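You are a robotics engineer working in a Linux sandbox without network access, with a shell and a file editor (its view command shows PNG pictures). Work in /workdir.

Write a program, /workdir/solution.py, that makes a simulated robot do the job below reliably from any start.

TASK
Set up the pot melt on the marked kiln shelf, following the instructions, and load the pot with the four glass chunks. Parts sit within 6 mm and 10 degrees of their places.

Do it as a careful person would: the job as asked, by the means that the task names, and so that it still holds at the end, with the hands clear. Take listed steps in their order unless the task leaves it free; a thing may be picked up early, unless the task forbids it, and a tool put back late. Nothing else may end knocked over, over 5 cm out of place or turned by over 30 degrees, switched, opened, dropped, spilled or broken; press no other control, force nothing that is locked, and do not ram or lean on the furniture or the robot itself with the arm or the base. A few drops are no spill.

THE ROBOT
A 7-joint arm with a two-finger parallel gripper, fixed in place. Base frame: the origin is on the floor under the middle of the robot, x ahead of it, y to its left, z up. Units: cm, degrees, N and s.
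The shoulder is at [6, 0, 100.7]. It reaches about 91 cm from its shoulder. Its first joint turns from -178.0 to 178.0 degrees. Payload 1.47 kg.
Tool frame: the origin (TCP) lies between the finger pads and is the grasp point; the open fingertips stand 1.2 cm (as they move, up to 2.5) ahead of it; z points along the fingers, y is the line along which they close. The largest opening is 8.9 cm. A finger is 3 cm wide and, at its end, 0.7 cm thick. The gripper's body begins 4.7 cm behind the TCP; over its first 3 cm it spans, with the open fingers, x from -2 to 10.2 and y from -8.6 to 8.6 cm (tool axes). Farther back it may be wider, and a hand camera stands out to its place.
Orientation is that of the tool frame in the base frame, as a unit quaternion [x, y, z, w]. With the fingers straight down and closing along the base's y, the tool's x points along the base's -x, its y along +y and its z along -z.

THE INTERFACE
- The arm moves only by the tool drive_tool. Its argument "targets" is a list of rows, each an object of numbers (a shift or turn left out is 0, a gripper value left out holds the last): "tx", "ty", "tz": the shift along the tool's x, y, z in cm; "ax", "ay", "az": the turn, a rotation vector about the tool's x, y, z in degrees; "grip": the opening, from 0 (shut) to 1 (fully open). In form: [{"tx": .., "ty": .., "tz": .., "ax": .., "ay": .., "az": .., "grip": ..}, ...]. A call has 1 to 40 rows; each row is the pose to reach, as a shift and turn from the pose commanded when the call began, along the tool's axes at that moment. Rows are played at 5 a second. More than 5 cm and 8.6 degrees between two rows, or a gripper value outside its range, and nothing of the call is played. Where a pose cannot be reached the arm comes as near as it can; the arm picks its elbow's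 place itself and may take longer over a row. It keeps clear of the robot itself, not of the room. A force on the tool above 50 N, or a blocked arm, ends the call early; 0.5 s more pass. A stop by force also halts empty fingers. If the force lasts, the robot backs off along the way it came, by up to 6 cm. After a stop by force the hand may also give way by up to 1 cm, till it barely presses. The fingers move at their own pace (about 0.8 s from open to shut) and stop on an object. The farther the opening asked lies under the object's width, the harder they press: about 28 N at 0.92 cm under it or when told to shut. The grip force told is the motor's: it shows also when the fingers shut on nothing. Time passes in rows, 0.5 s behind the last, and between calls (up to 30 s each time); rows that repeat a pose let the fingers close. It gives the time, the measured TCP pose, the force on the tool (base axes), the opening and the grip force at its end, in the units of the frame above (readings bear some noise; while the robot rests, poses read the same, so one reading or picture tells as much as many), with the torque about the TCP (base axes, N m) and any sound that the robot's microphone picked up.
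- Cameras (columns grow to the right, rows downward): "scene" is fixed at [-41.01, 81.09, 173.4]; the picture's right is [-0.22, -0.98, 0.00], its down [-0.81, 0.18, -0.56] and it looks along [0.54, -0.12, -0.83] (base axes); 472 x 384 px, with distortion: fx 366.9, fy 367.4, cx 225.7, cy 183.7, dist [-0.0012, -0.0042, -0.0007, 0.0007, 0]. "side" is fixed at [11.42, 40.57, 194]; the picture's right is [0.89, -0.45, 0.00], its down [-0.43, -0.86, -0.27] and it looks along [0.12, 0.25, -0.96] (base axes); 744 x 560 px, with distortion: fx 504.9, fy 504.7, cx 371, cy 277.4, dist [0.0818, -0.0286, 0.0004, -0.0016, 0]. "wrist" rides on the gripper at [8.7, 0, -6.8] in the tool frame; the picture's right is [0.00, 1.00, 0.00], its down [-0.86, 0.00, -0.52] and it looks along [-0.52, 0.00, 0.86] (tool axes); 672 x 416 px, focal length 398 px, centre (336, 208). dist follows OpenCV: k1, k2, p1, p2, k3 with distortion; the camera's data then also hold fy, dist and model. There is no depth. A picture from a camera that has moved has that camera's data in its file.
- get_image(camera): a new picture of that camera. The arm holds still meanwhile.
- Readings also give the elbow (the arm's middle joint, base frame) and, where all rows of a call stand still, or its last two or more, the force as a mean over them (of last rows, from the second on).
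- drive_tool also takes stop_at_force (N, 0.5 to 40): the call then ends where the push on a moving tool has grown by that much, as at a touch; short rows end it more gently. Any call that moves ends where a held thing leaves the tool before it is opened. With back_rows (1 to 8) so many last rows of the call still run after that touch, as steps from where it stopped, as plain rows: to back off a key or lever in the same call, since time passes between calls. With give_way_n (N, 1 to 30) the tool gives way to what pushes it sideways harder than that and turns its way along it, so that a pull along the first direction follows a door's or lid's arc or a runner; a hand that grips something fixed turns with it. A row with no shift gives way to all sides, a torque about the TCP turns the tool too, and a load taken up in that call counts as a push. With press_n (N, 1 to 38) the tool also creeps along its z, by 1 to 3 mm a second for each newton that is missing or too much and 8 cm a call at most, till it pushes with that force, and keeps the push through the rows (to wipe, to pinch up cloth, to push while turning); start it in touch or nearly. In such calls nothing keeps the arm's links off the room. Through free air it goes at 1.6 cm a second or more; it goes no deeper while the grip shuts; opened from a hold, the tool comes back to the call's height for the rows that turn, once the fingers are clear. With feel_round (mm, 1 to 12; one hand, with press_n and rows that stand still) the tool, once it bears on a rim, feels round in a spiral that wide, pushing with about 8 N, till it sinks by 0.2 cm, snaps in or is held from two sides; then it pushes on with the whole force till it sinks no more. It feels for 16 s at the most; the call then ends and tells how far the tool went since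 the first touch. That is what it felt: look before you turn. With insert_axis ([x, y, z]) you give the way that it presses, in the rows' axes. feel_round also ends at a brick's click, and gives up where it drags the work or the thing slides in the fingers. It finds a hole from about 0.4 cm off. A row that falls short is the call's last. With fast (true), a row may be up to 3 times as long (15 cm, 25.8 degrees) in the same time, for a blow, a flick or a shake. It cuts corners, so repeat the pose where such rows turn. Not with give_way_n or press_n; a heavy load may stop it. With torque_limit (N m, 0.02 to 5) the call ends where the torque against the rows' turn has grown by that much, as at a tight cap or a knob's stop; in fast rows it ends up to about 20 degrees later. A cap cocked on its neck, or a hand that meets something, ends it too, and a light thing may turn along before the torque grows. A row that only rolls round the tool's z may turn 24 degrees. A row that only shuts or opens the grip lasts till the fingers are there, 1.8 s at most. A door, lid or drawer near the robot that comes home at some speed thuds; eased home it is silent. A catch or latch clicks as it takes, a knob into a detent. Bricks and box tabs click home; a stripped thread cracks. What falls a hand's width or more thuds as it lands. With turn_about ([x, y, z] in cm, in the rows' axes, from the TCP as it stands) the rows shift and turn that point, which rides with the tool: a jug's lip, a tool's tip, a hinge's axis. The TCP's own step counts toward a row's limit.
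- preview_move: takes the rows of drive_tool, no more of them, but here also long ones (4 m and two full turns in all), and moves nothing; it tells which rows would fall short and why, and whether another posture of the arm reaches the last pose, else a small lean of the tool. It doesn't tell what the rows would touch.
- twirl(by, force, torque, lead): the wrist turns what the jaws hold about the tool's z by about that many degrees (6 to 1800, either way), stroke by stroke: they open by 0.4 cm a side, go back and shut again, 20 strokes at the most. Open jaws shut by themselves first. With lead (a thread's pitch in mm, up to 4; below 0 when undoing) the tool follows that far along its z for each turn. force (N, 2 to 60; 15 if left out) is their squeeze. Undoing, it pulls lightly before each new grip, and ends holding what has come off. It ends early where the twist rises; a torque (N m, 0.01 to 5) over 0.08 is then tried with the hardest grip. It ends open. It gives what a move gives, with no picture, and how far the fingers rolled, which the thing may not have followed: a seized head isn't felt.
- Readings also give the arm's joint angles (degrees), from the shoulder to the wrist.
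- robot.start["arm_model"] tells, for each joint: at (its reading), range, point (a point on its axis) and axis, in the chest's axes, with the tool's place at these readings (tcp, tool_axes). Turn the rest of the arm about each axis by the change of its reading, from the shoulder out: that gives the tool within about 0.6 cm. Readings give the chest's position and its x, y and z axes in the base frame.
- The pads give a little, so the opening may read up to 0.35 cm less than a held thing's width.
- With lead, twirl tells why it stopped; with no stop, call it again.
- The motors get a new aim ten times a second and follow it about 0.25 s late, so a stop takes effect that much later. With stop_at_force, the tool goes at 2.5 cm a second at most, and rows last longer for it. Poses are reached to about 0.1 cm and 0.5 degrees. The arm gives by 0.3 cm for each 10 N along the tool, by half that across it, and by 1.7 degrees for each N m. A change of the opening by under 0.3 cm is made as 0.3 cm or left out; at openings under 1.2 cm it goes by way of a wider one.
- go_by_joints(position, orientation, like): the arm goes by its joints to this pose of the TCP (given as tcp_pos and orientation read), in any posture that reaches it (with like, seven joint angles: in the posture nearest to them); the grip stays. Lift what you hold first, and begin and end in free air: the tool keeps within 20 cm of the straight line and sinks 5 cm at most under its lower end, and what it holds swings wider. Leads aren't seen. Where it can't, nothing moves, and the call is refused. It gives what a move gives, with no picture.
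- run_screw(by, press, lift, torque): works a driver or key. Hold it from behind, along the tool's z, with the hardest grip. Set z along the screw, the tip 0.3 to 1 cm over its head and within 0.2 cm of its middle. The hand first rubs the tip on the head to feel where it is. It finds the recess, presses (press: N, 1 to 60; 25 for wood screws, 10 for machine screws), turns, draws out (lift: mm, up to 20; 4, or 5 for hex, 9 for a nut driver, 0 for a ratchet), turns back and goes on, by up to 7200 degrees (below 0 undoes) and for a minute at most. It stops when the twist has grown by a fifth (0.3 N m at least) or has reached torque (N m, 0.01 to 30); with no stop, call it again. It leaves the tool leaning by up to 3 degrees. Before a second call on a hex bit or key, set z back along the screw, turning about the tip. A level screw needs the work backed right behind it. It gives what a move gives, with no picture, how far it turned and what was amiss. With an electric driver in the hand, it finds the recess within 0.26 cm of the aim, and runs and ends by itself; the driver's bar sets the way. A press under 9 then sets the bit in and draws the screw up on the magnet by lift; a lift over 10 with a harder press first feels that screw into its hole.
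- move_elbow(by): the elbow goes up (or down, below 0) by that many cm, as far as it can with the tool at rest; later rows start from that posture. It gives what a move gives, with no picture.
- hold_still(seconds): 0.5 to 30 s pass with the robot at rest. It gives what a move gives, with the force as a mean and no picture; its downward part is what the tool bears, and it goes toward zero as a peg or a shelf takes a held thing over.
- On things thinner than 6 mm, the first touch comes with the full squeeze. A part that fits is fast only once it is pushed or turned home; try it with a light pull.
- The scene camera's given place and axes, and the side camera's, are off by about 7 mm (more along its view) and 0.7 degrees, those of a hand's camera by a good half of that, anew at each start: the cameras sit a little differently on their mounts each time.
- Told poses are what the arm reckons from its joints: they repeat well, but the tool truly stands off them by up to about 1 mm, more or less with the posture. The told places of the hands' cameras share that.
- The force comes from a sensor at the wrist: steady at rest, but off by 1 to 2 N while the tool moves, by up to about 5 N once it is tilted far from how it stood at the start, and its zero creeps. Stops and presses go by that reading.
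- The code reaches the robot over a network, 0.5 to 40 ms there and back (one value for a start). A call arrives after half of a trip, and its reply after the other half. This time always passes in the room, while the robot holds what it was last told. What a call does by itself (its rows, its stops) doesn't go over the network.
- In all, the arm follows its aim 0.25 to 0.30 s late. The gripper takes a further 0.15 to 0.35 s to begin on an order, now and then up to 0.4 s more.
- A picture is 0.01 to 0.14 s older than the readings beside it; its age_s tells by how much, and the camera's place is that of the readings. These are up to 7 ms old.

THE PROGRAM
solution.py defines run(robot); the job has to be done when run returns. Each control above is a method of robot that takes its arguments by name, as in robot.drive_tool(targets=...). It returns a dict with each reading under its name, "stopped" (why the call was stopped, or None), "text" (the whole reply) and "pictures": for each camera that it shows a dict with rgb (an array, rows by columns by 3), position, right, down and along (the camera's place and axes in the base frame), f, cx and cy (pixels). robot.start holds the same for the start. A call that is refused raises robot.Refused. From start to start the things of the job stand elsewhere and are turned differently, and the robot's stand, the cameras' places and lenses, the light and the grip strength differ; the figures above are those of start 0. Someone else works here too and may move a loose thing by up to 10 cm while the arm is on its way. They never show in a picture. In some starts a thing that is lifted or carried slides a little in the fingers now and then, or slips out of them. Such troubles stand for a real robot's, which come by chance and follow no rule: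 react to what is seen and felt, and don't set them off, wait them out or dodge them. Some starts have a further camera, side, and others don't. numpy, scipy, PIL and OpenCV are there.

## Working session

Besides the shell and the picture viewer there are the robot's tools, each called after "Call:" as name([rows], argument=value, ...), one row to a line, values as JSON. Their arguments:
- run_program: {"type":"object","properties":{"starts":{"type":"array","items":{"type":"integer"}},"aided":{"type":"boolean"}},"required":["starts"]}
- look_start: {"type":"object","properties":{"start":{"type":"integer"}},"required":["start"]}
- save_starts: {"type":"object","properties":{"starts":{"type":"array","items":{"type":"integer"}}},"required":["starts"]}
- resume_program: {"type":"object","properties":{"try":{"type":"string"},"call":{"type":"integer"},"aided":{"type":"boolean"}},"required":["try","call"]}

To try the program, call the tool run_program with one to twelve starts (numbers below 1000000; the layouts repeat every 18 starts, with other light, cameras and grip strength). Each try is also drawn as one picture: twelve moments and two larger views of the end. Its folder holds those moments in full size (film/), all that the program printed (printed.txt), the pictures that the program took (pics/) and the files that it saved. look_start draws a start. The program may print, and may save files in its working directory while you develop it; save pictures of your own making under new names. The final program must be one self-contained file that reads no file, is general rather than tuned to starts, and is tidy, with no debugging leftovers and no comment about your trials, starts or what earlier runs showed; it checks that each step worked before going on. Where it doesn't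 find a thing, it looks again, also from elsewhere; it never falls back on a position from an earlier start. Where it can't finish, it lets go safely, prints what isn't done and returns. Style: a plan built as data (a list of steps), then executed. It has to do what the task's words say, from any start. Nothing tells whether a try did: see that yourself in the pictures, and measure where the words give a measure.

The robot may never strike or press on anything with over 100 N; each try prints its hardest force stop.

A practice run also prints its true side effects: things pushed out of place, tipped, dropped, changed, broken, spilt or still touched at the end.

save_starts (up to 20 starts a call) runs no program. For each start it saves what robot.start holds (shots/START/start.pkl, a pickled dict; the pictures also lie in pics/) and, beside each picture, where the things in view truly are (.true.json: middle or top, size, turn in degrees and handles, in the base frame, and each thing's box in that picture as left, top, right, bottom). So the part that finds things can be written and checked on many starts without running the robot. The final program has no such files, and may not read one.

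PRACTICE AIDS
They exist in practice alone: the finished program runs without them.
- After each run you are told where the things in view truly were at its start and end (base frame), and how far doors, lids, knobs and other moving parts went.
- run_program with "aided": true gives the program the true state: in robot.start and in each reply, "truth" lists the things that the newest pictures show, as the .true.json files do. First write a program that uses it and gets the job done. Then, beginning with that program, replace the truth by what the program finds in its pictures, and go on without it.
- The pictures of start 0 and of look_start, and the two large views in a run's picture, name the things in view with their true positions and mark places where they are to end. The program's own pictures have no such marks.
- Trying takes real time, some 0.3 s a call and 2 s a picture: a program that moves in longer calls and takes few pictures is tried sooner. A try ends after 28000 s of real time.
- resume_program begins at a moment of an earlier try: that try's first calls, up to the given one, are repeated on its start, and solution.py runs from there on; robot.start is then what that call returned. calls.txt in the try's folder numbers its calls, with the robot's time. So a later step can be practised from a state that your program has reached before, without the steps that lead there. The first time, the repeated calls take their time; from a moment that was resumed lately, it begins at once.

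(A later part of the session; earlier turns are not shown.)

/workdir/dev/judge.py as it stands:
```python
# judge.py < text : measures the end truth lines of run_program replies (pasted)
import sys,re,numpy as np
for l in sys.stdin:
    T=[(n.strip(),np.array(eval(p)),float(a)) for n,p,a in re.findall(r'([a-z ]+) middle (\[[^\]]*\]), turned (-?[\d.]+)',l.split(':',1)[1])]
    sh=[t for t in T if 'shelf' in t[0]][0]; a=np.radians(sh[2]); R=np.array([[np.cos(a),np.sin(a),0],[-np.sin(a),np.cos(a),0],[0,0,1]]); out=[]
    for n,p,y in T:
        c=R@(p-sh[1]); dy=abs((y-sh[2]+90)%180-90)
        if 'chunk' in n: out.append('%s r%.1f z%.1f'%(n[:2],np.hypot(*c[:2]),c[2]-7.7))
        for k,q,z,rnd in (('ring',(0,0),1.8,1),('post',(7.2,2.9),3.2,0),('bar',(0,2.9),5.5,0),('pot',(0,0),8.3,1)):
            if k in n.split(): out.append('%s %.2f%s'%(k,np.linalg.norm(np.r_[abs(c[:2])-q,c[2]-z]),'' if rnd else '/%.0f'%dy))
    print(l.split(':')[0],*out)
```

```bash
cd /workdir && python3 dev/judge.py <<E
109: marked kiln shelf middle [55.7, 33.5, 69.2], turned -41.0 degrees; steel ring middle [55.7, 33.4, 71.0], turned 16.0 degrees; notched kiln post middle [59.2, 26.5, 72.4], turned -41.0 degrees; notched kiln post middle [52.2, 40.2, 72.4], turned -41.0 degrees; notched kiln post middle [63.0, 30.8, 72.4], turned -41.0 degrees; notched kiln post middle [48.3, 35.9, 72.4], turned -41.0 degrees; ceramic bar middle [57.5, 35.5, 74.7], turned -41.0 degrees; ceramic bar middle [53.8, 31.1, 74.7], turned -41.0 degrees; clay melt pot middle [55.5, 33.2, 77.5], turned -106.0 degrees; blue glass chunk middle [58.2, 32.7, 76.9], turned 162.0 degrees; white glass chunk middle [56.1, 34.7, 76.8], turned 49.0 degrees; green glass chunk middle [55.8, 31.4, 76.9], turned 55.0 degrees; yellow glass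 chunk middle [53.8, 33.3, 76.9], turned -42.0 degrees
110: marked kiln shelf middle [46.6, 48.2, 69.2], turned -60.0 degrees; steel ring middle [46.8, 48.0, 71.0], turned 24.0 degrees; notched kiln post middle [47.7, 40.4, 72.4], turned -60.0 degrees; notched kiln post middle [45.7, 55.8, 72.4], turned -60.0 degrees; notched kiln post middle [40.6, 52.9, 72.4], turned -60.0 degrees; notched kiln post middle [52.9, 43.3, 72.4], turned -60.0 degrees; ceramic bar middle [49.3, 49.6, 74.7], turned 120.0 degrees; ceramic bar middle [44.2, 46.7, 74.7], turned 120.0 degrees; clay melt pot middle [46.8, 48.1, 77.5], turned 66.0 degrees; blue glass chunk middle [49.1, 48.1, 76.9], turned -59.0 degrees; white glass chunk middle [47.1, 49.6, 76.8], turned 31.0 degrees; green glass chunk middle [46.8, 46.7, 76.9], turned 27.0 degrees; yellow glass chunk middle [45.1, 48.5, 76.9], turned 30.0 degrees
111: marked kiln shelf middle [52.4, 50.1, 69.2], turned -42.0 degrees; steel ring middle [52.5, 50.1, 71.0], turned -27.0 degrees; notched kiln post middle [49.1, 57.1, 72.4], turned -42.0 degrees; notched kiln post middle [59.8, 47.4, 72.4], turned -42.0 degrees; notched kiln post middle [45.2, 52.8, 72.4], turned 138.0 degrees; notched kiln post middle [56.0, 43.1, 72.4], turned -42.0 degrees; ceramic bar middle [50.6, 47.9, 74.7], turned 138.0 degrees; ceramic bar middle [54.5, 52.2, 74.7], turned -42.0 degrees; clay melt pot middle [52.6, 50.1, 77.5], turned -88.0 degrees; blue glass chunk middle [54.4, 49.8, 76.9], turned -141.0 degrees; white glass chunk middle [52.8, 52.4, 76.8], turned -137.0 degrees; green glass chunk middle [52.9, 47.9, 76.9], turned -54.0 degrees; yellow glass chunk middle [51.1, 50.1, 76.9], turned 136.0 degrees
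112: marked kiln shelf middle [38.5, 23.1, 69.2], turned -128.0 degrees; steel ring middle [38.5, 23.1, 71.0], turned 39.0 degrees; notched kiln post middle [45.3, 27.1, 72.4], turned -128.0 degrees; notched kiln post middle [36.3, 15.7, 72.4], turned -128.0 degrees; notched kiln post middle [40.8, 30.6, 72.4], turned -128.0 degrees; notched kiln post middle [31.8, 19.4, 72.4], turned -128.0 degrees; ceramic bar middle [40.8, 21.3, 74.7], turned 52.0 degrees; ceramic bar middle [36.2, 24.9, 74.7], turned 52.0 degrees; clay melt pot middle [38.5, 23.1, 77.5], turned -60.0 degrees; blue glass chunk middle [38.4, 21.5, 76.9], turned -42.0 degrees; white glass chunk middle [40.1, 23.0, 76.8], turned -134.0 degrees; green glass chunk middle [36.7, 23.0, 76.9], turned -134.0 degrees; yellow glass chunk middle [38.4, 24.8, 76.9], turned 53.0 degrees
113: marked kiln shelf middle [50.3, 46.4, 69.2], turned -46.0 degrees; steel ring middle [50.3, 46.5, 71.0], turned 130.0 degrees; notched kiln post middle [47.5, 53.6, 72.4], turned -46.0 degrees; notched kiln post middle [53.2, 39.3, 72.4], turned -46.0 degrees; notched kiln post middle [57.4, 43.2, 72.4], turned 134.0 degrees; notched kiln post middle [43.3, 49.6, 72.4], turned 134.0 degrees; ceramic bar middle [48.2, 44.4, 74.7], turned 134.0 degrees; ceramic bar middle [52.4, 48.5, 74.7], turned 134.0 degrees; clay melt pot middle [50.4, 46.4, 77.5], turned -130.0 degrees; blue glass chunk middle [52.5, 46.6, 76.9], turned -40.0 degrees; white glass chunk middle [50.2, 48.2, 76.8], turned -51.0 degrees; green glass chunk middle [50.0, 44.5, 76.9], turned -150.0 degrees; yellow glass chunk middle [48.5, 46.6, 76.9], turned 133.0 degrees
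114: marked kiln shelf middle [38.1, 37.4, 69.2], turned 141.0 degrees; steel ring middle [38.1, 37.4, 71.0], turned -105.0 degrees; notched kiln post middle [45.6, 35.1, 72.4], turned 141.0 degrees; notched kiln post middle [41.9, 30.7, 72.4], turned -39.0 degrees; notched kiln post middle [34.3, 44.2, 72.4], turned -39.0 degrees; notched kiln post middle [30.6, 39.7, 72.4], turned -39.0 degrees; ceramic bar middle [36.3, 35.2, 74.7], turned 141.0 degrees; ceramic bar middle [40.0, 39.7, 74.7], turned -39.0 degrees; clay melt pot middle [38.1, 37.4, 77.5], turned -137.0 degrees; blue glass chunk middle [40.2, 38.1, 76.9], turned -28.0 degrees; white glass chunk middle [37.7, 39.3, 76.8], turned -40.0 degrees; green glass chunk middle [38.5, 35.7, 76.9], turned -45.0 degrees; yellow glass chunk middle [36.4, 37.1, 76.9], turned 45.0 degrees
E
sed -n 900,1400p /tmp/solution_v21.py
```

```text
109 ring 0.10 post 0.09/0 post 0.21/0 post 0.17/0 post 0.15/0 bar 0.21/0 bar 0.21/0 pot 0.36 bl r2.6 z0.0 wh r1.3 z-0.1 gr r2.1 z0.0 ye r1.9 z0.0
110 ring 0.28 post 0.12/0 post 0.21/0 post 0.14/0 post 0.22/0 bar 0.20/0 bar 0.12/0 pot 0.22 bl r2.5 z0.0 wh r1.5 z-0.1 gr r1.5 z0.0 ye r1.5 z0.0
111 ring 0.10 post 0.11/0 post 0.12/0 post 0.10/0 post 0.19/0 bar 0.15/0 bar 0.17/0 pot 0.20 bl r2.0 z0.0 wh r2.3 z-0.1 gr r2.3 z0.0 ye r1.3 z0.0
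112 ring 0.00 post 0.14/0 post 0.08/0 post 0.16/0 post 0.19/0 bar 0.02/0 bar 0.02/0 pot 0.00 bl r1.6 z0.0 wh r1.6 z-0.1 gr r1.8 z0.0 ye r1.7 z0.0
113 ring 0.10 post 0.12/0 post 0.10/0 post 0.04/0 post 0.09/0 bar 0.02/0 bar 0.09/0 pot 0.10 bl r2.2 z0.0 wh r1.8 z-0.1 gr r1.9 z0.0 ye r1.8 z0.0
114 ring 0.00 post 0.08/0 post 0.09/0 post 0.03/0 post 0.08/0 bar 0.06/0 bar 0.09/0 pot 0.00 bl r2.2 z0.0 wh r1.9 z-0.1 gr r1.7 z0.0 ye r1.7 z0.0

    def look(self):
        picture = self.robot.get_image(camera="wrist")["pictures"]["wrist"]
        return View(picture, self.opening, self.optics)


# ---------------------------------------------------------------------------------------------
# What is known of the bench
# ---------------------------------------------------------------------------------------------

CONVINCING = 0.48
FARTHEST = 86.0  # from the shoulder; no part could be taken beyond


class Scene:
    """The shelf and the parts, kept up to date by looking."""

    def __init__(self, arm):
        self.arm, self.shelf, self.parts = arm, None, []
        self.known = None  # points at which the bench has been seen to bear a part
        self.refuted = []  # what only looked like the part that is sought
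        self.failed = []   # tool poses in which taking a part has failed

    @property
    def level(self):
        return self.shelf[2, 3]

    def bodies(self, *without):
        return [(SHELF, self.shelf)] + [part.body for part in self.parts if part not in without]

    def of_kind(self, kind):
        return [part for part in self.parts if part.kind is kind]

    def misses(self, kind):
        return len(self.of_kind(kind)) < kind.count

    def loose(self):
        return [part for part in self.parts if part.step is None and part.kind is not KILN_SOCKET]

    def in_pot(self, part):
        spots = [apply(inv(pot.pose), part.middle) for pot in self.of_kind(KINDS["pot"]) if part.kind.shape is CHUNK]
        return any(norm(spot[:2]) < 3.8 and POT_FLOOR < spot[2] < POT.size[2] for spot in spots)

    def relocate(self, part, frame):
        """Notes a part's new pose; what is in the pot goes along with it."""
        for chunk in list(filter(self.in_pot, self.parts)) if part.kind.shape is POT else ():
            chunk.pose = frame @ inv(part.pose) @ chunk.pose
        part.pose = frame

    def skyline(self, *without):
        """The height of the tallest loose thing."""
        return max([self.level + SHELF_TOP] + [part.heights.max() for part in self.parts
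                                               if part not in without and part.kind is not KILN_SOCKET])

    def over_shelf(self, points):
        return (np.abs(apply(inv(self.shelf), points)[..., :2]) < 9.5).all(-1)

    def outside(self, points):
        """How far the points lie outside the known part of the bench."""
        border = ConvexHull(self.known).equations
        return (points[..., :2] @ border[:, :2].T + border[:, 2]).max(-1)

    def floor_under(self, points, kind):
        """The height at which such a part would come to rest there: on the bench, the shelf or in the pot."""
        floor = self.level + SHELF_TOP * self.over_shelf(points)
        for pot in self.of_kind(KINDS["pot"]) if kind.shape is CHUNK else ():
            floor = np.where(norm((points - pot.middle)[..., :2], axis=-1) < 3.6, pot.pose[2, 3] + POT_FLOOR, floor)
        return floor

    def looks_of(self, kind, point):
        """How such a part looks there; the shelf and the pot tinge a white one."""
        return TINGED.get(kind, kind) if self.over_shelf(point) else kind

    def look_at(self, point, distance=36.0, roll=0.0, lean=31.0, opening=FULL_OPENING):
        goal = viewpoint(point, distance, roll, lean)
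        goal[2, 3] = max(goal[2, 3], self.skyline() + 5)
        self.arm.rise(min(goal[2, 3], self.level + 22))
        self.arm.move(goal, opening)
        if abs(self.arm.opening - opening) > 0.3:
            self.arm.grip(opening)
        return self.arm.look()

    def spot(self, sideways, outward):
        """A point of the bench, so far round the robot and so far out from the shelf's middle."""
        radius = norm((self.shelf[:3, 3] - SHOULDER)[:2])
        direction = heading(azimuth(self.shelf[:3, 3]) + np.degrees(sideways / (radius + 8)))
        return SHOULDER * (1, 1, 0) + (radius + outward) * direction + self.level * UP

    # The shelf

    def find_shelf(self):
        """Looks for the shelf, first where the fixed camera is aimed, then to both sides of that."""
        arm, fixed = self.arm, self.arm.robot.start["pictures"]["scene"]
        heights, eye, ray = np.arange(56, 82, 2.5), np.array(fixed["position"]), np.array(fixed["along"])
        first = azimuth(eye + ray * (heights.mean() - eye[2]) / ray[2])
        arm.rise(SHOULDER[2] + 1)
        for lean, offset in product((44, 30), (0, -22, 22, -44)):
            arm.move(shifted(pointing_down(first + offset, lean), SHOULDER + 44 * heading(first + offset) + 2 * UP))
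            arm.raise_elbow()
            shelf = find_shelf(arm.look(), heights)
            if shelf is not None:
                return self.adopt_shelf(shelf)
        raise Mishap("the marked shelf was not found")

    def adopt_shelf(self, shelf):
        """Takes this pose, turned so that its y points away from the robot."""
        outward = (shelf[:3, 3] - SHOULDER)[:2]
        self.shelf = shelf if outward @ shelf[:2, 1] > 0 else shelf @ spin(180)

    def calibrate(self):
        """Looks at the shelf from several sides, which tells its pose and how the camera sits."""
        views = [self.look_at(self.shelf[:3, 3], 40)]
        again = find_shelf(views[0], self.level + np.array([-2.5, 0, 2.5]))
        if again is not None:
            self.adopt_shelf(again)
        for distance, roll, lean, opening in ((28, 0, 25, 4.5), (28, -105, 5, 2.7), (28, 105, 5, 4.5)):
            views.append(self.look_at(apply(self.shelf, SHELF_TOP * UP), distance, roll, lean, opening))
        self.shelf = calibrate(views, self.shelf, self.arm.optics)
        if min(view.agreement(MARKS, self.shelf, sigma=2.0)[0][0] for view in views) < 0.5:
            raise Mishap("the views of the shelf don't agree")
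        learn_bench_colour(views, self.shelf, self.arm.optics)
        self.known = apply(self.shelf, SHELF.corners)[:, :2]
        return views[:1]

    def shelf_score(self, views, frame):
        """How well the views bear out the shelf there; 1 if they show too little of it."""
        seen = np.array([(scores[0] * asked, asked) for view, shape in product(views, (SHELF, MARKS))
                         for scores, asked in [view.agreement(shape, frame, self.bodies()[1:], sigma=1.5)]]).sum(0)
        return seen[0] / seen[1] if seen[1] > 40 else 1.0

    def shift_shelf(self, frame):
        """Takes this pose of the shelf; what is placed on it has gone along."""
        for part in self.parts:
            if part.step:
                part.pose = frame @ inv(self.shelf) @ part.pose
        self.shelf = frame

    def shelf_stays(self, views):
        """Whether the views show the shelf about where it is thought to be; corrects its pose."""
        frame = fit(views, SHELF, self.shelf, (0.3, 0.3, 0.002, 0.01, 0.01, 1), self.bodies()[1:])
        distance, angle = gap(frame, self.shelf)
        before, after = (self.shelf_score(views, f) for f in (self.shelf, frame))
        if (distance > 0.2 or angle > 1) and after > max(before, 0.6):
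            self.shift_shelf(frame)
        return max(before, after) > 0.55

    def find_shelf_again(self):
        print("The shelf is not where it was; looking for it.")
        views = [self.look_at(self.shelf[:3, 3], 46), self.look_at(self.shelf[:3, 3], 46, 60, 15)]
        shifts, guesses = box(*[np.arange(-13, 13.1, 0.5)] * 2, (0,)), []
        for frame in (self.shelf @ spin(angle) for angle in range(-45, 45, 3)):
            scores = sum(view.agreement(SHELF, frame, shifts=shifts, sigma=3.0)[0] for view in views)
            guesses.append((scores.max(), shifted(frame, shifts[np.argmax(scores)])))
        frame = fit(views, SHELF, max(guesses, key=lambda guess: guess[0])[1], slack=0.6)
        self.shift_shelf(max((frame @ spin(a) for a in (0, 90, -90)), key=lambda f: self.shelf_score(views, f)))
        self.shift_shelf(fit(views, MARKS, self.shelf, bodies=self.bodies()[1:], slack=0.2))
        if not self.shelf_stays(views):
            raise Mishap("the shelf was not found again")

    # The parts

    def can_rest(self, kind, middles, floor, rests):
        """At which of these middles such a part may reach down to that height."""
        if rests is not ANYHOW:
            return self.floor_under(middles, kind) == floor
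        props = np.vstack([apply(frame, shape.cloud) for shape, frame in self.bodies() if shape is not SOCKET])
        near = KDTree(props[props[:, 2] > floor - 0.7, :2]).query(middles[:, :2])[0] < kind.shape.radius
        return near | self.over_shelf(middles) & (floor < self.level + 2) | (floor == self.level)

    def guesses(self, views, kind, rests, centre, radius):
        """Poses in which the views may show such a part, each with its score and its view."""
        bodies, shape, floors = self.bodies(), kind.shape, [self.level]
        if rests is LIES:
            floors += [self.level + SHELF_TOP]
            floors += [pot.pose[2, 3] + POT_FLOOR for pot in self.of_kind(KINDS["pot"]) if shape is CHUNK]
        if rests is ANYHOW:
            floors += list(np.arange(self.level + SHELF_TOP, self.skyline() + 0.6, SHELF_TOP))
        for view, rest, floor in product(views, rests[shape], floors):
            looks = kind if floor == self.level else TINGED.get(kind, kind)
            height = apply(shape.resting(pose(turn=rest)), shape.middle)[2]
            middles = likely_middles(view, looks, floor + height, centre, radius)
            if kind is not KILN_SOCKET:
                middles = middles[norm((middles - SHOULDER)[:, :2], axis=1) < FARTHEST]
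            for score, frame in sweep(view, looks, middles[self.can_rest(kind, middles, floor, rests)],
                                      turns_of(kind, rest), bodies, 3 * kind.count + 2 if rests is STANDS else 2):
                yield score, view, frame

    def candidates(self, views, kind, rests, centre, radius):
        """Parts of this kind that the views may show, the likeliest first."""
        found, bodies = [], self.bodies()
        if rests is ANYHOW:
            guesses = self.guesses(views[-5 if centre is None else -1:], kind, rests, centre, radius)
            guesses = sorted(guesses, key=lambda guess: -guess[0])[:40]
        else:
            guesses = self.guesses(views, kind, rests, centre, radius)
        for _, view, frame in guesses:
            frame = fit([view], kind.shape, frame, bodies=bodies)
            frame = locate(views, kind, frame, bodies, LOOSE if rests is ANYHOW else STANDING)
            if not any(clashes((kind.shape, frame), body) for body in bodies):
                found.append(Part(kind, frame, *rate(views, self.looks_of(kind, frame[:3, 3]), frame, bodies)))
        return sorted((part for part in found if part.score > CONVINCING), key=lambda part: -part.score)

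    def add_missing(self, views, kind, rests, centre=None, radius=np.inf):
        """Adds what the views show of this kind.

        What only one of them shows gets a second look, and what is faint or may have fallen a close one.
        """
        if not self.misses(kind):
            return
        for part in self.candidates(views, kind, rests, centre, radius)[:4 * kind.count + 4]:
            bodies = self.bodies()
            if not self.misses(kind) or any(clashes(part.body, body) for body in bodies):
                continue
            if part.sightings < 2:
                views.append(self.look_at(part.middle, 44, 20, 42))
                part.pose = locate(views, kind, part.pose, bodies)
                part.score, part.sightings = rate(views, self.looks_of(kind, part.middle), part.pose, bodies)
            plain = rests is STANDS and part.score > {CHUNK: 0.6, SOCKET: 0.0}.get(kind.shape, 0.72)
            if part.score > CONVINCING and part.sightings >= 2 and (plain or self.bears_close_look(part)):
                self.parts.append(part)
                if rests is STANDS and kind is not KILN_SOCKET:
                    self.known = np.vstack([self.known, apply(part.pose, kind.shape.corners)[:, :2]])

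    def survey(self, views=(), rests=STANDS):
        """Looks over the bench until all parts are found."""
        views = list(views)
        rounds = ([(24, 2, 31), (18, 14, 44), (0, 14, 44), (-24, 12, 44), (-24, 0, 31)],
                  [(-34, 4, 35), (-14, -8, 24), (14, -8, 24), (36, 4, 35)],
                  [(38, -8, 24), (30, 14, 44), (0, -12, 20), (-32, -8, 24), (-12, 14, 44)])
        for number, stations in enumerate(rounds):
            views += [self.look_at(self.spot(sideways, outward), 46, 0, lean) for sideways, outward, lean in stations]
            for kind in KINDS.values():
                self.add_missing(views, kind, rests)
            if rests is STANDS and number == 0:
                self.add_missing(views, KILN_SOCKET, STANDS)
            if not any(map(self.misses, KINDS.values())):
                break

    def confirm(self, part, views, least=CONVINCING - 0.1):
        """Whether the views show the part about where it is thought to be, or None; corrects its pose."""
        others = self.bodies(part)
        frame = locate(views, part.kind, part.pose, others)
        score, sightings = rate(views, self.looks_of(part.kind, part.middle), frame, others)
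        if sightings and score > least:
            part.pose, part.score = frame, score
            return True
        return False if sightings else None

    def study(self, part, views):
        """Finds from close views just how a part lies that has fallen or has been turned over."""
        kind, shape, others = part.kind, part.kind.shape, self.bodies(part)
        if shape is POST:
            part.pose = sort_out_post(views, part.pose, others)
        else:
            part.pose = locate(views, kind, part.pose, others, UPRIGHT if shape is CHUNK else LOOSE)
        axes = np.vstack([part.pose[:3, :3].T, -part.pose[:3, :3].T])
        upmost, floor = axes[np.argmax(axes[:, 2])], self.floor_under(part.middle, kind)
        if angle_between(upmost, UP) < (2 if shape is BAR else 5) and abs(part.heights.min() - floor) < 0.5:
            level = pose(turn=np.degrees(np.cross(upmost, UP))) @ part.pose
            part.pose = locate(views, kind, shape.resting(level, part.middle * (1, 1, 0) + floor * UP), others)
        part.score = rate(views, self.looks_of(kind, part.middle), part.pose, others)[0]

    def bears_close_look(self, part):
        """Whether the part is really there, seen from close by; corrects its pose."""
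        kind, first = part.kind, part.body
        if any(body[0] is kind.shape and clashes(first, body) for body in self.refuted):
            return False
        distance = 30 + np.clip(1.5 * self.outside(part.middle), 0, 14)
        views = [self.look_at(part.middle, distance, roll, 14) for roll in (-75, 75, 0)]
        self.study(part, views)
        if part.score < 0.75:
            for other in self.candidates(views, kind, ANYHOW, part.middle, 2 + kind.shape.radius / 2)[:3]:
                self.study(other, views)
                if other.score > part.score + 0.06:
                    part.pose, part.score = other.pose, other.score
        # Beyond the known part of the bench, any pale strip may look much like a bar.
        if part.score > {CHUNK: 0.42, BAR: 0.72 if self.outside(part.middle) > 3 else 0.58}.get(kind.shape, 0.58):
            return True
        self.refuted.append(first)
        return False

    def find_again(self, part, views=()):
        """Searches for a part that is no longer where it was, and for those that it may have knocked aside."""
        centre, views, kinds = part.middle * (1, 1, 0) + self.level * UP, list(views), [part.kind]
        self.parts.remove(part)
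        self.refuted.clear()
        for roll, lean, rests, radius in ((0, 28, LIES, 14), (-60, 14, LIES, 26), (60, 14, ANYHOW, 18)):
            views.append(self.look_at(centre, 42, roll, lean))
            for other in list(self.parts) if radius > 14 else ():
                near = norm(other.middle - centre) < 20 and other.kind is not KILN_SOCKET and not self.in_pot(other)
                if near and self.confirm(other, views, 0.3) is False:
                    self.parts.remove(other)
                    kinds.append(other.kind)
            for kind in dict.fromkeys(kinds):
                self.add_missing(views, kind, rests, centre, radius)
            if not any(map(self.misses, kinds)):
                return
        self.survey(rests=LIES)

    def look_closer(self, part):
        """Finds out anew how a part lies that is not quite as it was thought to be."""
        self.parts.remove(part)
        self.refuted.clear()
        seen = replace(part, step=None)
        try:
            there = self.bears_close_look(seen)
        finally:
            self.parts.append(part)
        if there:
            self.relocate(part, seen.pose)
        else:
            self.find_again(part)

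    def refresh(self, point):
        """Looks at this place from above, and finds again the parts that have been moved away from it."""
        view = self.look_at(point * (1, 1, 0) + self.level * UP, 40)
        for part in self.loose():
            if part in self.parts and view.framed(view.project(apply(part.pose, part.kind.shape.corners))).all():
                if self.confirm(part, [view]) is False:
                    print(f"A {part.kind.name} is not seen where it was; looking for it.")
                    self.find_again(part, [view])


# ---------------------------------------------------------------------------------------------
# Choosing how to take a part
# ---------------------------------------------------------------------------------------------

LEANS = (0, 8, 16, 24, 32, -8)
STEEP_LEANS = (-16, -23, -30, 44, 54)
HAND_TIPS = np.vstack([apply(CAMERA, box((-1.4, 1.4), (-1.4, 1.4), (0,))), box((0,), (-7, 7), (-5,)),
                       box((-6,), (0,), (-8,)), box((-7, 7), (0,), (-25,)), box((0,), (-7, 7), (-25,))])


@dataclass
class Grasp:
    part: Part
    held: np.ndarray  # the part's pose in the tool frame
    width: float      # of the part between the jaws
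    opening: float    # of the jaws on their way to it
    cost: float
    target: np.ndarray = None  # the pose that the part is to get
    origin: np.ndarray = None  # the pose from which it was taken

    @property
    def tool(self):
        return self.part.pose @ inv(self.held)

    @property
    def release_opening(self):
        return self.width + {CHUNK: 0.45, POST: 0.9, BAR: 1.2}.get(self.part.kind.shape, 1.8)

    @property
    def way_out(self):
        """The direction in which the open fingers leave the part."""
        return UP if self.part.kind.period else self.part.pose[:3, 2]

    def backed_off(self, clear):
        """The tool's pose on its way in, with the fingers so far clear of the part."""
        top = (apply(self.part.pose, self.part.kind.shape.corners) @ self.way_out).max()
        tips = (apply(self.tool, fingers(self.opening).corners) @ self.way_out).min()
        return shifted(self.tool, (top - tips + clear) * self.way_out)


@dataclass
class Targets:
    """Poses in which a part may be let go, with what speaks against each."""
    poses: np.ndarray
    costs: np.ndarray
    seated: bool = True     # whether the part is set down by touch
    steepest: float = 40.0  # the most that the tool may lean there
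    leeway: float = 0.33    # how far above such a pose the touch may come

    @classmethod
    def of(cls, pairs, **more):
        return cls(*map(np.array, zip(*pairs)), **more)

    def like(self, frame):
        """Those that lie about as this pose does."""
        steps = inv(frame) @ self.poses
        turns = Rotation.from_matrix(steps[:, :3, :3]).magnitude()
        near = (norm(steps[:, :3, 3], axis=1) < 5) & (np.degrees(turns) < (7 if self.seated else 22))
        return replace(self, poses=self.poses[near], costs=self.costs[near])


def pinch(part, width, point, across, lean, depth, higher=0.0):
    """The part's pose in a tool that shuts on this point, with its tips so far past it or just off the floor."""
    down = across * across[2] - UP
    tool = pose(point)
    tool[:3, :3] = np.c_[np.cross(across, down), across, down] / (norm(down), 1, norm(down))
    tool = tool @ pose(turn=(0, lean, 0)) @ pose((0, 0, depth - higher - fingertip(width)))
    spare = apply(tool, fingers(width).corners)[:, 2].min() - (part.heights.min() + 0.25 + higher)
    return inv(tool @ pose((0, 0, min(0.0, spare) / -tool[2, 2]))) @ part.pose


def wall_grasps(part):
    """The ways to take the ring or the pot by its wall."""
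    radius, height, depth, flare = (5.1, 1.1, 0.75, 0) if part.kind.shape is RING else (4.48, 4.1, 1.42, 0.167)
    upright, width = Part(part.kind, pose()), part.kind.width
    leans = LEANS + (STEEP_LEANS[:3] if tilt_of(part.pose) > 25 else ())
    for around, side, lean in product(range(0, 360, 15), SIDES, leans):
        across = side * (heading(around) - flare * UP) / np.hypot(1, flare)
        held = pinch(upright, width, radius * heading(around) + height * UP, across, lean, depth)
        grasp = Grasp(part, held, width, 3.0, 0.06 * abs(lean) + (lean < 0))
        slant = angle_between(grasp.tool[:3, 2], -UP)
        if slant < 58 and apply(grasp.tool, fingers(grasp.opening).corners)[:, 2].min() > part.heights.min():
            grasp.cost += 0.15 * max(0, slant - 35)
            yield grasp


def block_grasps(part):
    """The ways to take a post, a bar or a chunk between two of its faces."""
    shape, width, (x, y, z) = part.kind.shape, part.kind.width, part.pose[:3, :3].T
    point, depth = part.middle, 0.6 if shape is BAR else 1.0
    if shape is BAR:
        level = heading(bearing(x) + 90)
        spans = [(y, width), (z, width)] + ([(level, width + 0.25)] if min(abs(y[2]), abs(z[2])) > 0.25 else [])
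        holds = [(across, span, x, (0, 1.5, -1.5, 3, -3, 5.5, -5.5)) for across, span in spans]
    elif shape is CHUNK:
        holds = [(across, width, np.cross(UP, across), (0, 0.5, -0.5, 0.9, -0.9)) for across in (x, y)]
    elif abs(z[2]) > 0.8:
        holds, point = [(across, width, z, (0,)) for across in (x, y)], point + np.sign(z[2]) * z
    else:
        holds = [(across, width, z, (0, 1, -1)) for across in (x, y)] + [(z, POST.size[2], x, (0,))]
    leans = LEANS + (STEEP_LEANS if tilt_of(part.pose) > 25 else ())
    for across, span, along, offsets in [hold for hold in holds if abs(hold[0][2]) < 0.72]:
        for side, offset, lean in product(SIDES, offsets, leans):
            cost = (0.03 * abs(lean) + 0.5 * (lean < 0)) * (1 if shape is POST else 2)
            cost += 0.4 * abs(offset) + 2 * (span - width) + 4 * (abs(offset) > 3)
            for play, higher, worry in ((2.0, 0, 0.0), (1.1, 0, 1.0), (0.8, 0.2, 2.5), (0.8, 0.38, 4.0)):
                held = pinch(part, span, point + offset * along, side * across, lean, depth, higher)
                yield Grasp(part, held, span, span + play, cost + worry)


def alike(kind, frame):
    """The poses in which the part looks as it does in this one."""
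    return [frame @ spin(a) for a in np.arange(0, 360, kind.period or 15)]


class Room:
    """Tells how good a pose of the hand is, with the things of the scene about."""

    def __init__(self, scene, *without):
        self.level, self.bodies = scene.level, scene.bodies(*without)
        self.bodies = [(CHUNK_BULK if shape is CHUNK else shape, frame) for shape, frame in self.bodies]
        clouds = [apply(frame, shape.cloud) for shape, frame in self.bodies]
        self.bounds = np.array([(cloud.min(0), cloud.max(0)) for cloud in clouds])
        points = np.vstack([cloud - drop * UP for cloud in clouds for drop in (0, 1.2, 3)])
        points = points[points[:, 2] > self.level + 0.3]
        self.points = points[np.unique(np.round(points / 0.3), axis=0, return_index=True)[1]]
        self.border = ConvexHull(np.vstack([scene.known, SHOULDER[:2]])).equations
        self._clearances = {}

    def _distance(self, points, above):
        """The least distance from the points to the things that reach above that height."""
        least = 9.0
        for (shape, frame), (low, high) in zip(self.bodies, self.bounds):
            near = points[((points > low - 1) & (points < high + 1)).all(1)]
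            if high[2] > above and len(near):
                least = min(least, shape.distance(apply(inv(frame), near)).min())
        return least

    def clearance(self, tool, opening):
        """The least gap between the hand and the things, here and straight above."""
        skin = apply(tool, fingers(opening).cloud)
        above = skin[:, 2].min() - 0.22
        seen = apply(inv(tool), self.points[self.points[:, 2] > above])
        seen = seen[(np.abs(seen - (2, 0, -13)) < (12, 12, 19)).all(1)]
        return min(hand(opening).distance(seen).min(initial=9.0), self._distance(skin, above))

    def fits(self, frame):
        """Whether a chunk can fall from this pose past the things around it."""
        return self._distance(apply(frame, CHUNK_BULK.cloud), frame[2, 3]) > 0.1

    def strain(self, tools):
        """What speaks against these poses, for the arm and for what may stand outside the known part."""
        spare = np.minimum(spare_reach(tools), spare_reach(shifted(tools, 9 * UP)))
        roll = np.abs(roll_of(tools))
        tips = np.swapaxes(tools[..., :3, :3] @ HAND_TIPS.T + tools[..., :3, 3:], -1, -2)
        overhang = (tips[..., :2] @ self.border[:, :2].T + self.border[:, 2]).max((-1, -2))
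        cost = (0.5 * np.maximum(0, 3.5 - spare) ** 2 + (np.maximum(0, roll - 95) / 25) ** 2 + roll / 300
                + 0.1 * np.maximum(0, overhang - 2) + 0.6 * np.maximum(0, overhang - 12))
        return np.where((spare < 0.3) | (roll > 160) | (tips[..., 2].min(-1) < self.level + 1.5), np.inf, cost)

    def cost(self, tool, opening, least=0.15):
        key = (opening, *np.round(tool[:3].ravel(), 2))
        if key not in self._clearances:
            self._clearances[key] = self.clearance(tool, opening)
        clearance = self._clearances[key]
        return np.inf if clearance < least else 5 * max(0, 1.0 - clearance) ** 2 + 0.15 * max(0, 3 - clearance)

    def best_target(self, grasp, targets, limit=np.inf):
        """The cheapest of the targets for the held part, if it costs less than the limit, and its cost."""
        tools, best = targets.poses @ inv(grasp.held), None
        leans = np.degrees(np.arccos(np.clip(-tools[:, 2, 2], -1, 1)))
        bounds = np.where(leans > targets.steepest, np.inf, self.strain(tools) + targets.costs
                          + 0.1 * np.maximum(0, leans - 33))
        for i in np.argsort(bounds):
            if bounds[i] >= limit:
                break
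            cost = bounds[i] + self.cost(tools[i], grasp.release_opening, 0.15 if targets.seated else 0.35)
            cost += 6 * max(0, self.level - apply(tools[i], fingers(grasp.width).corners)[:, 2].min())
```

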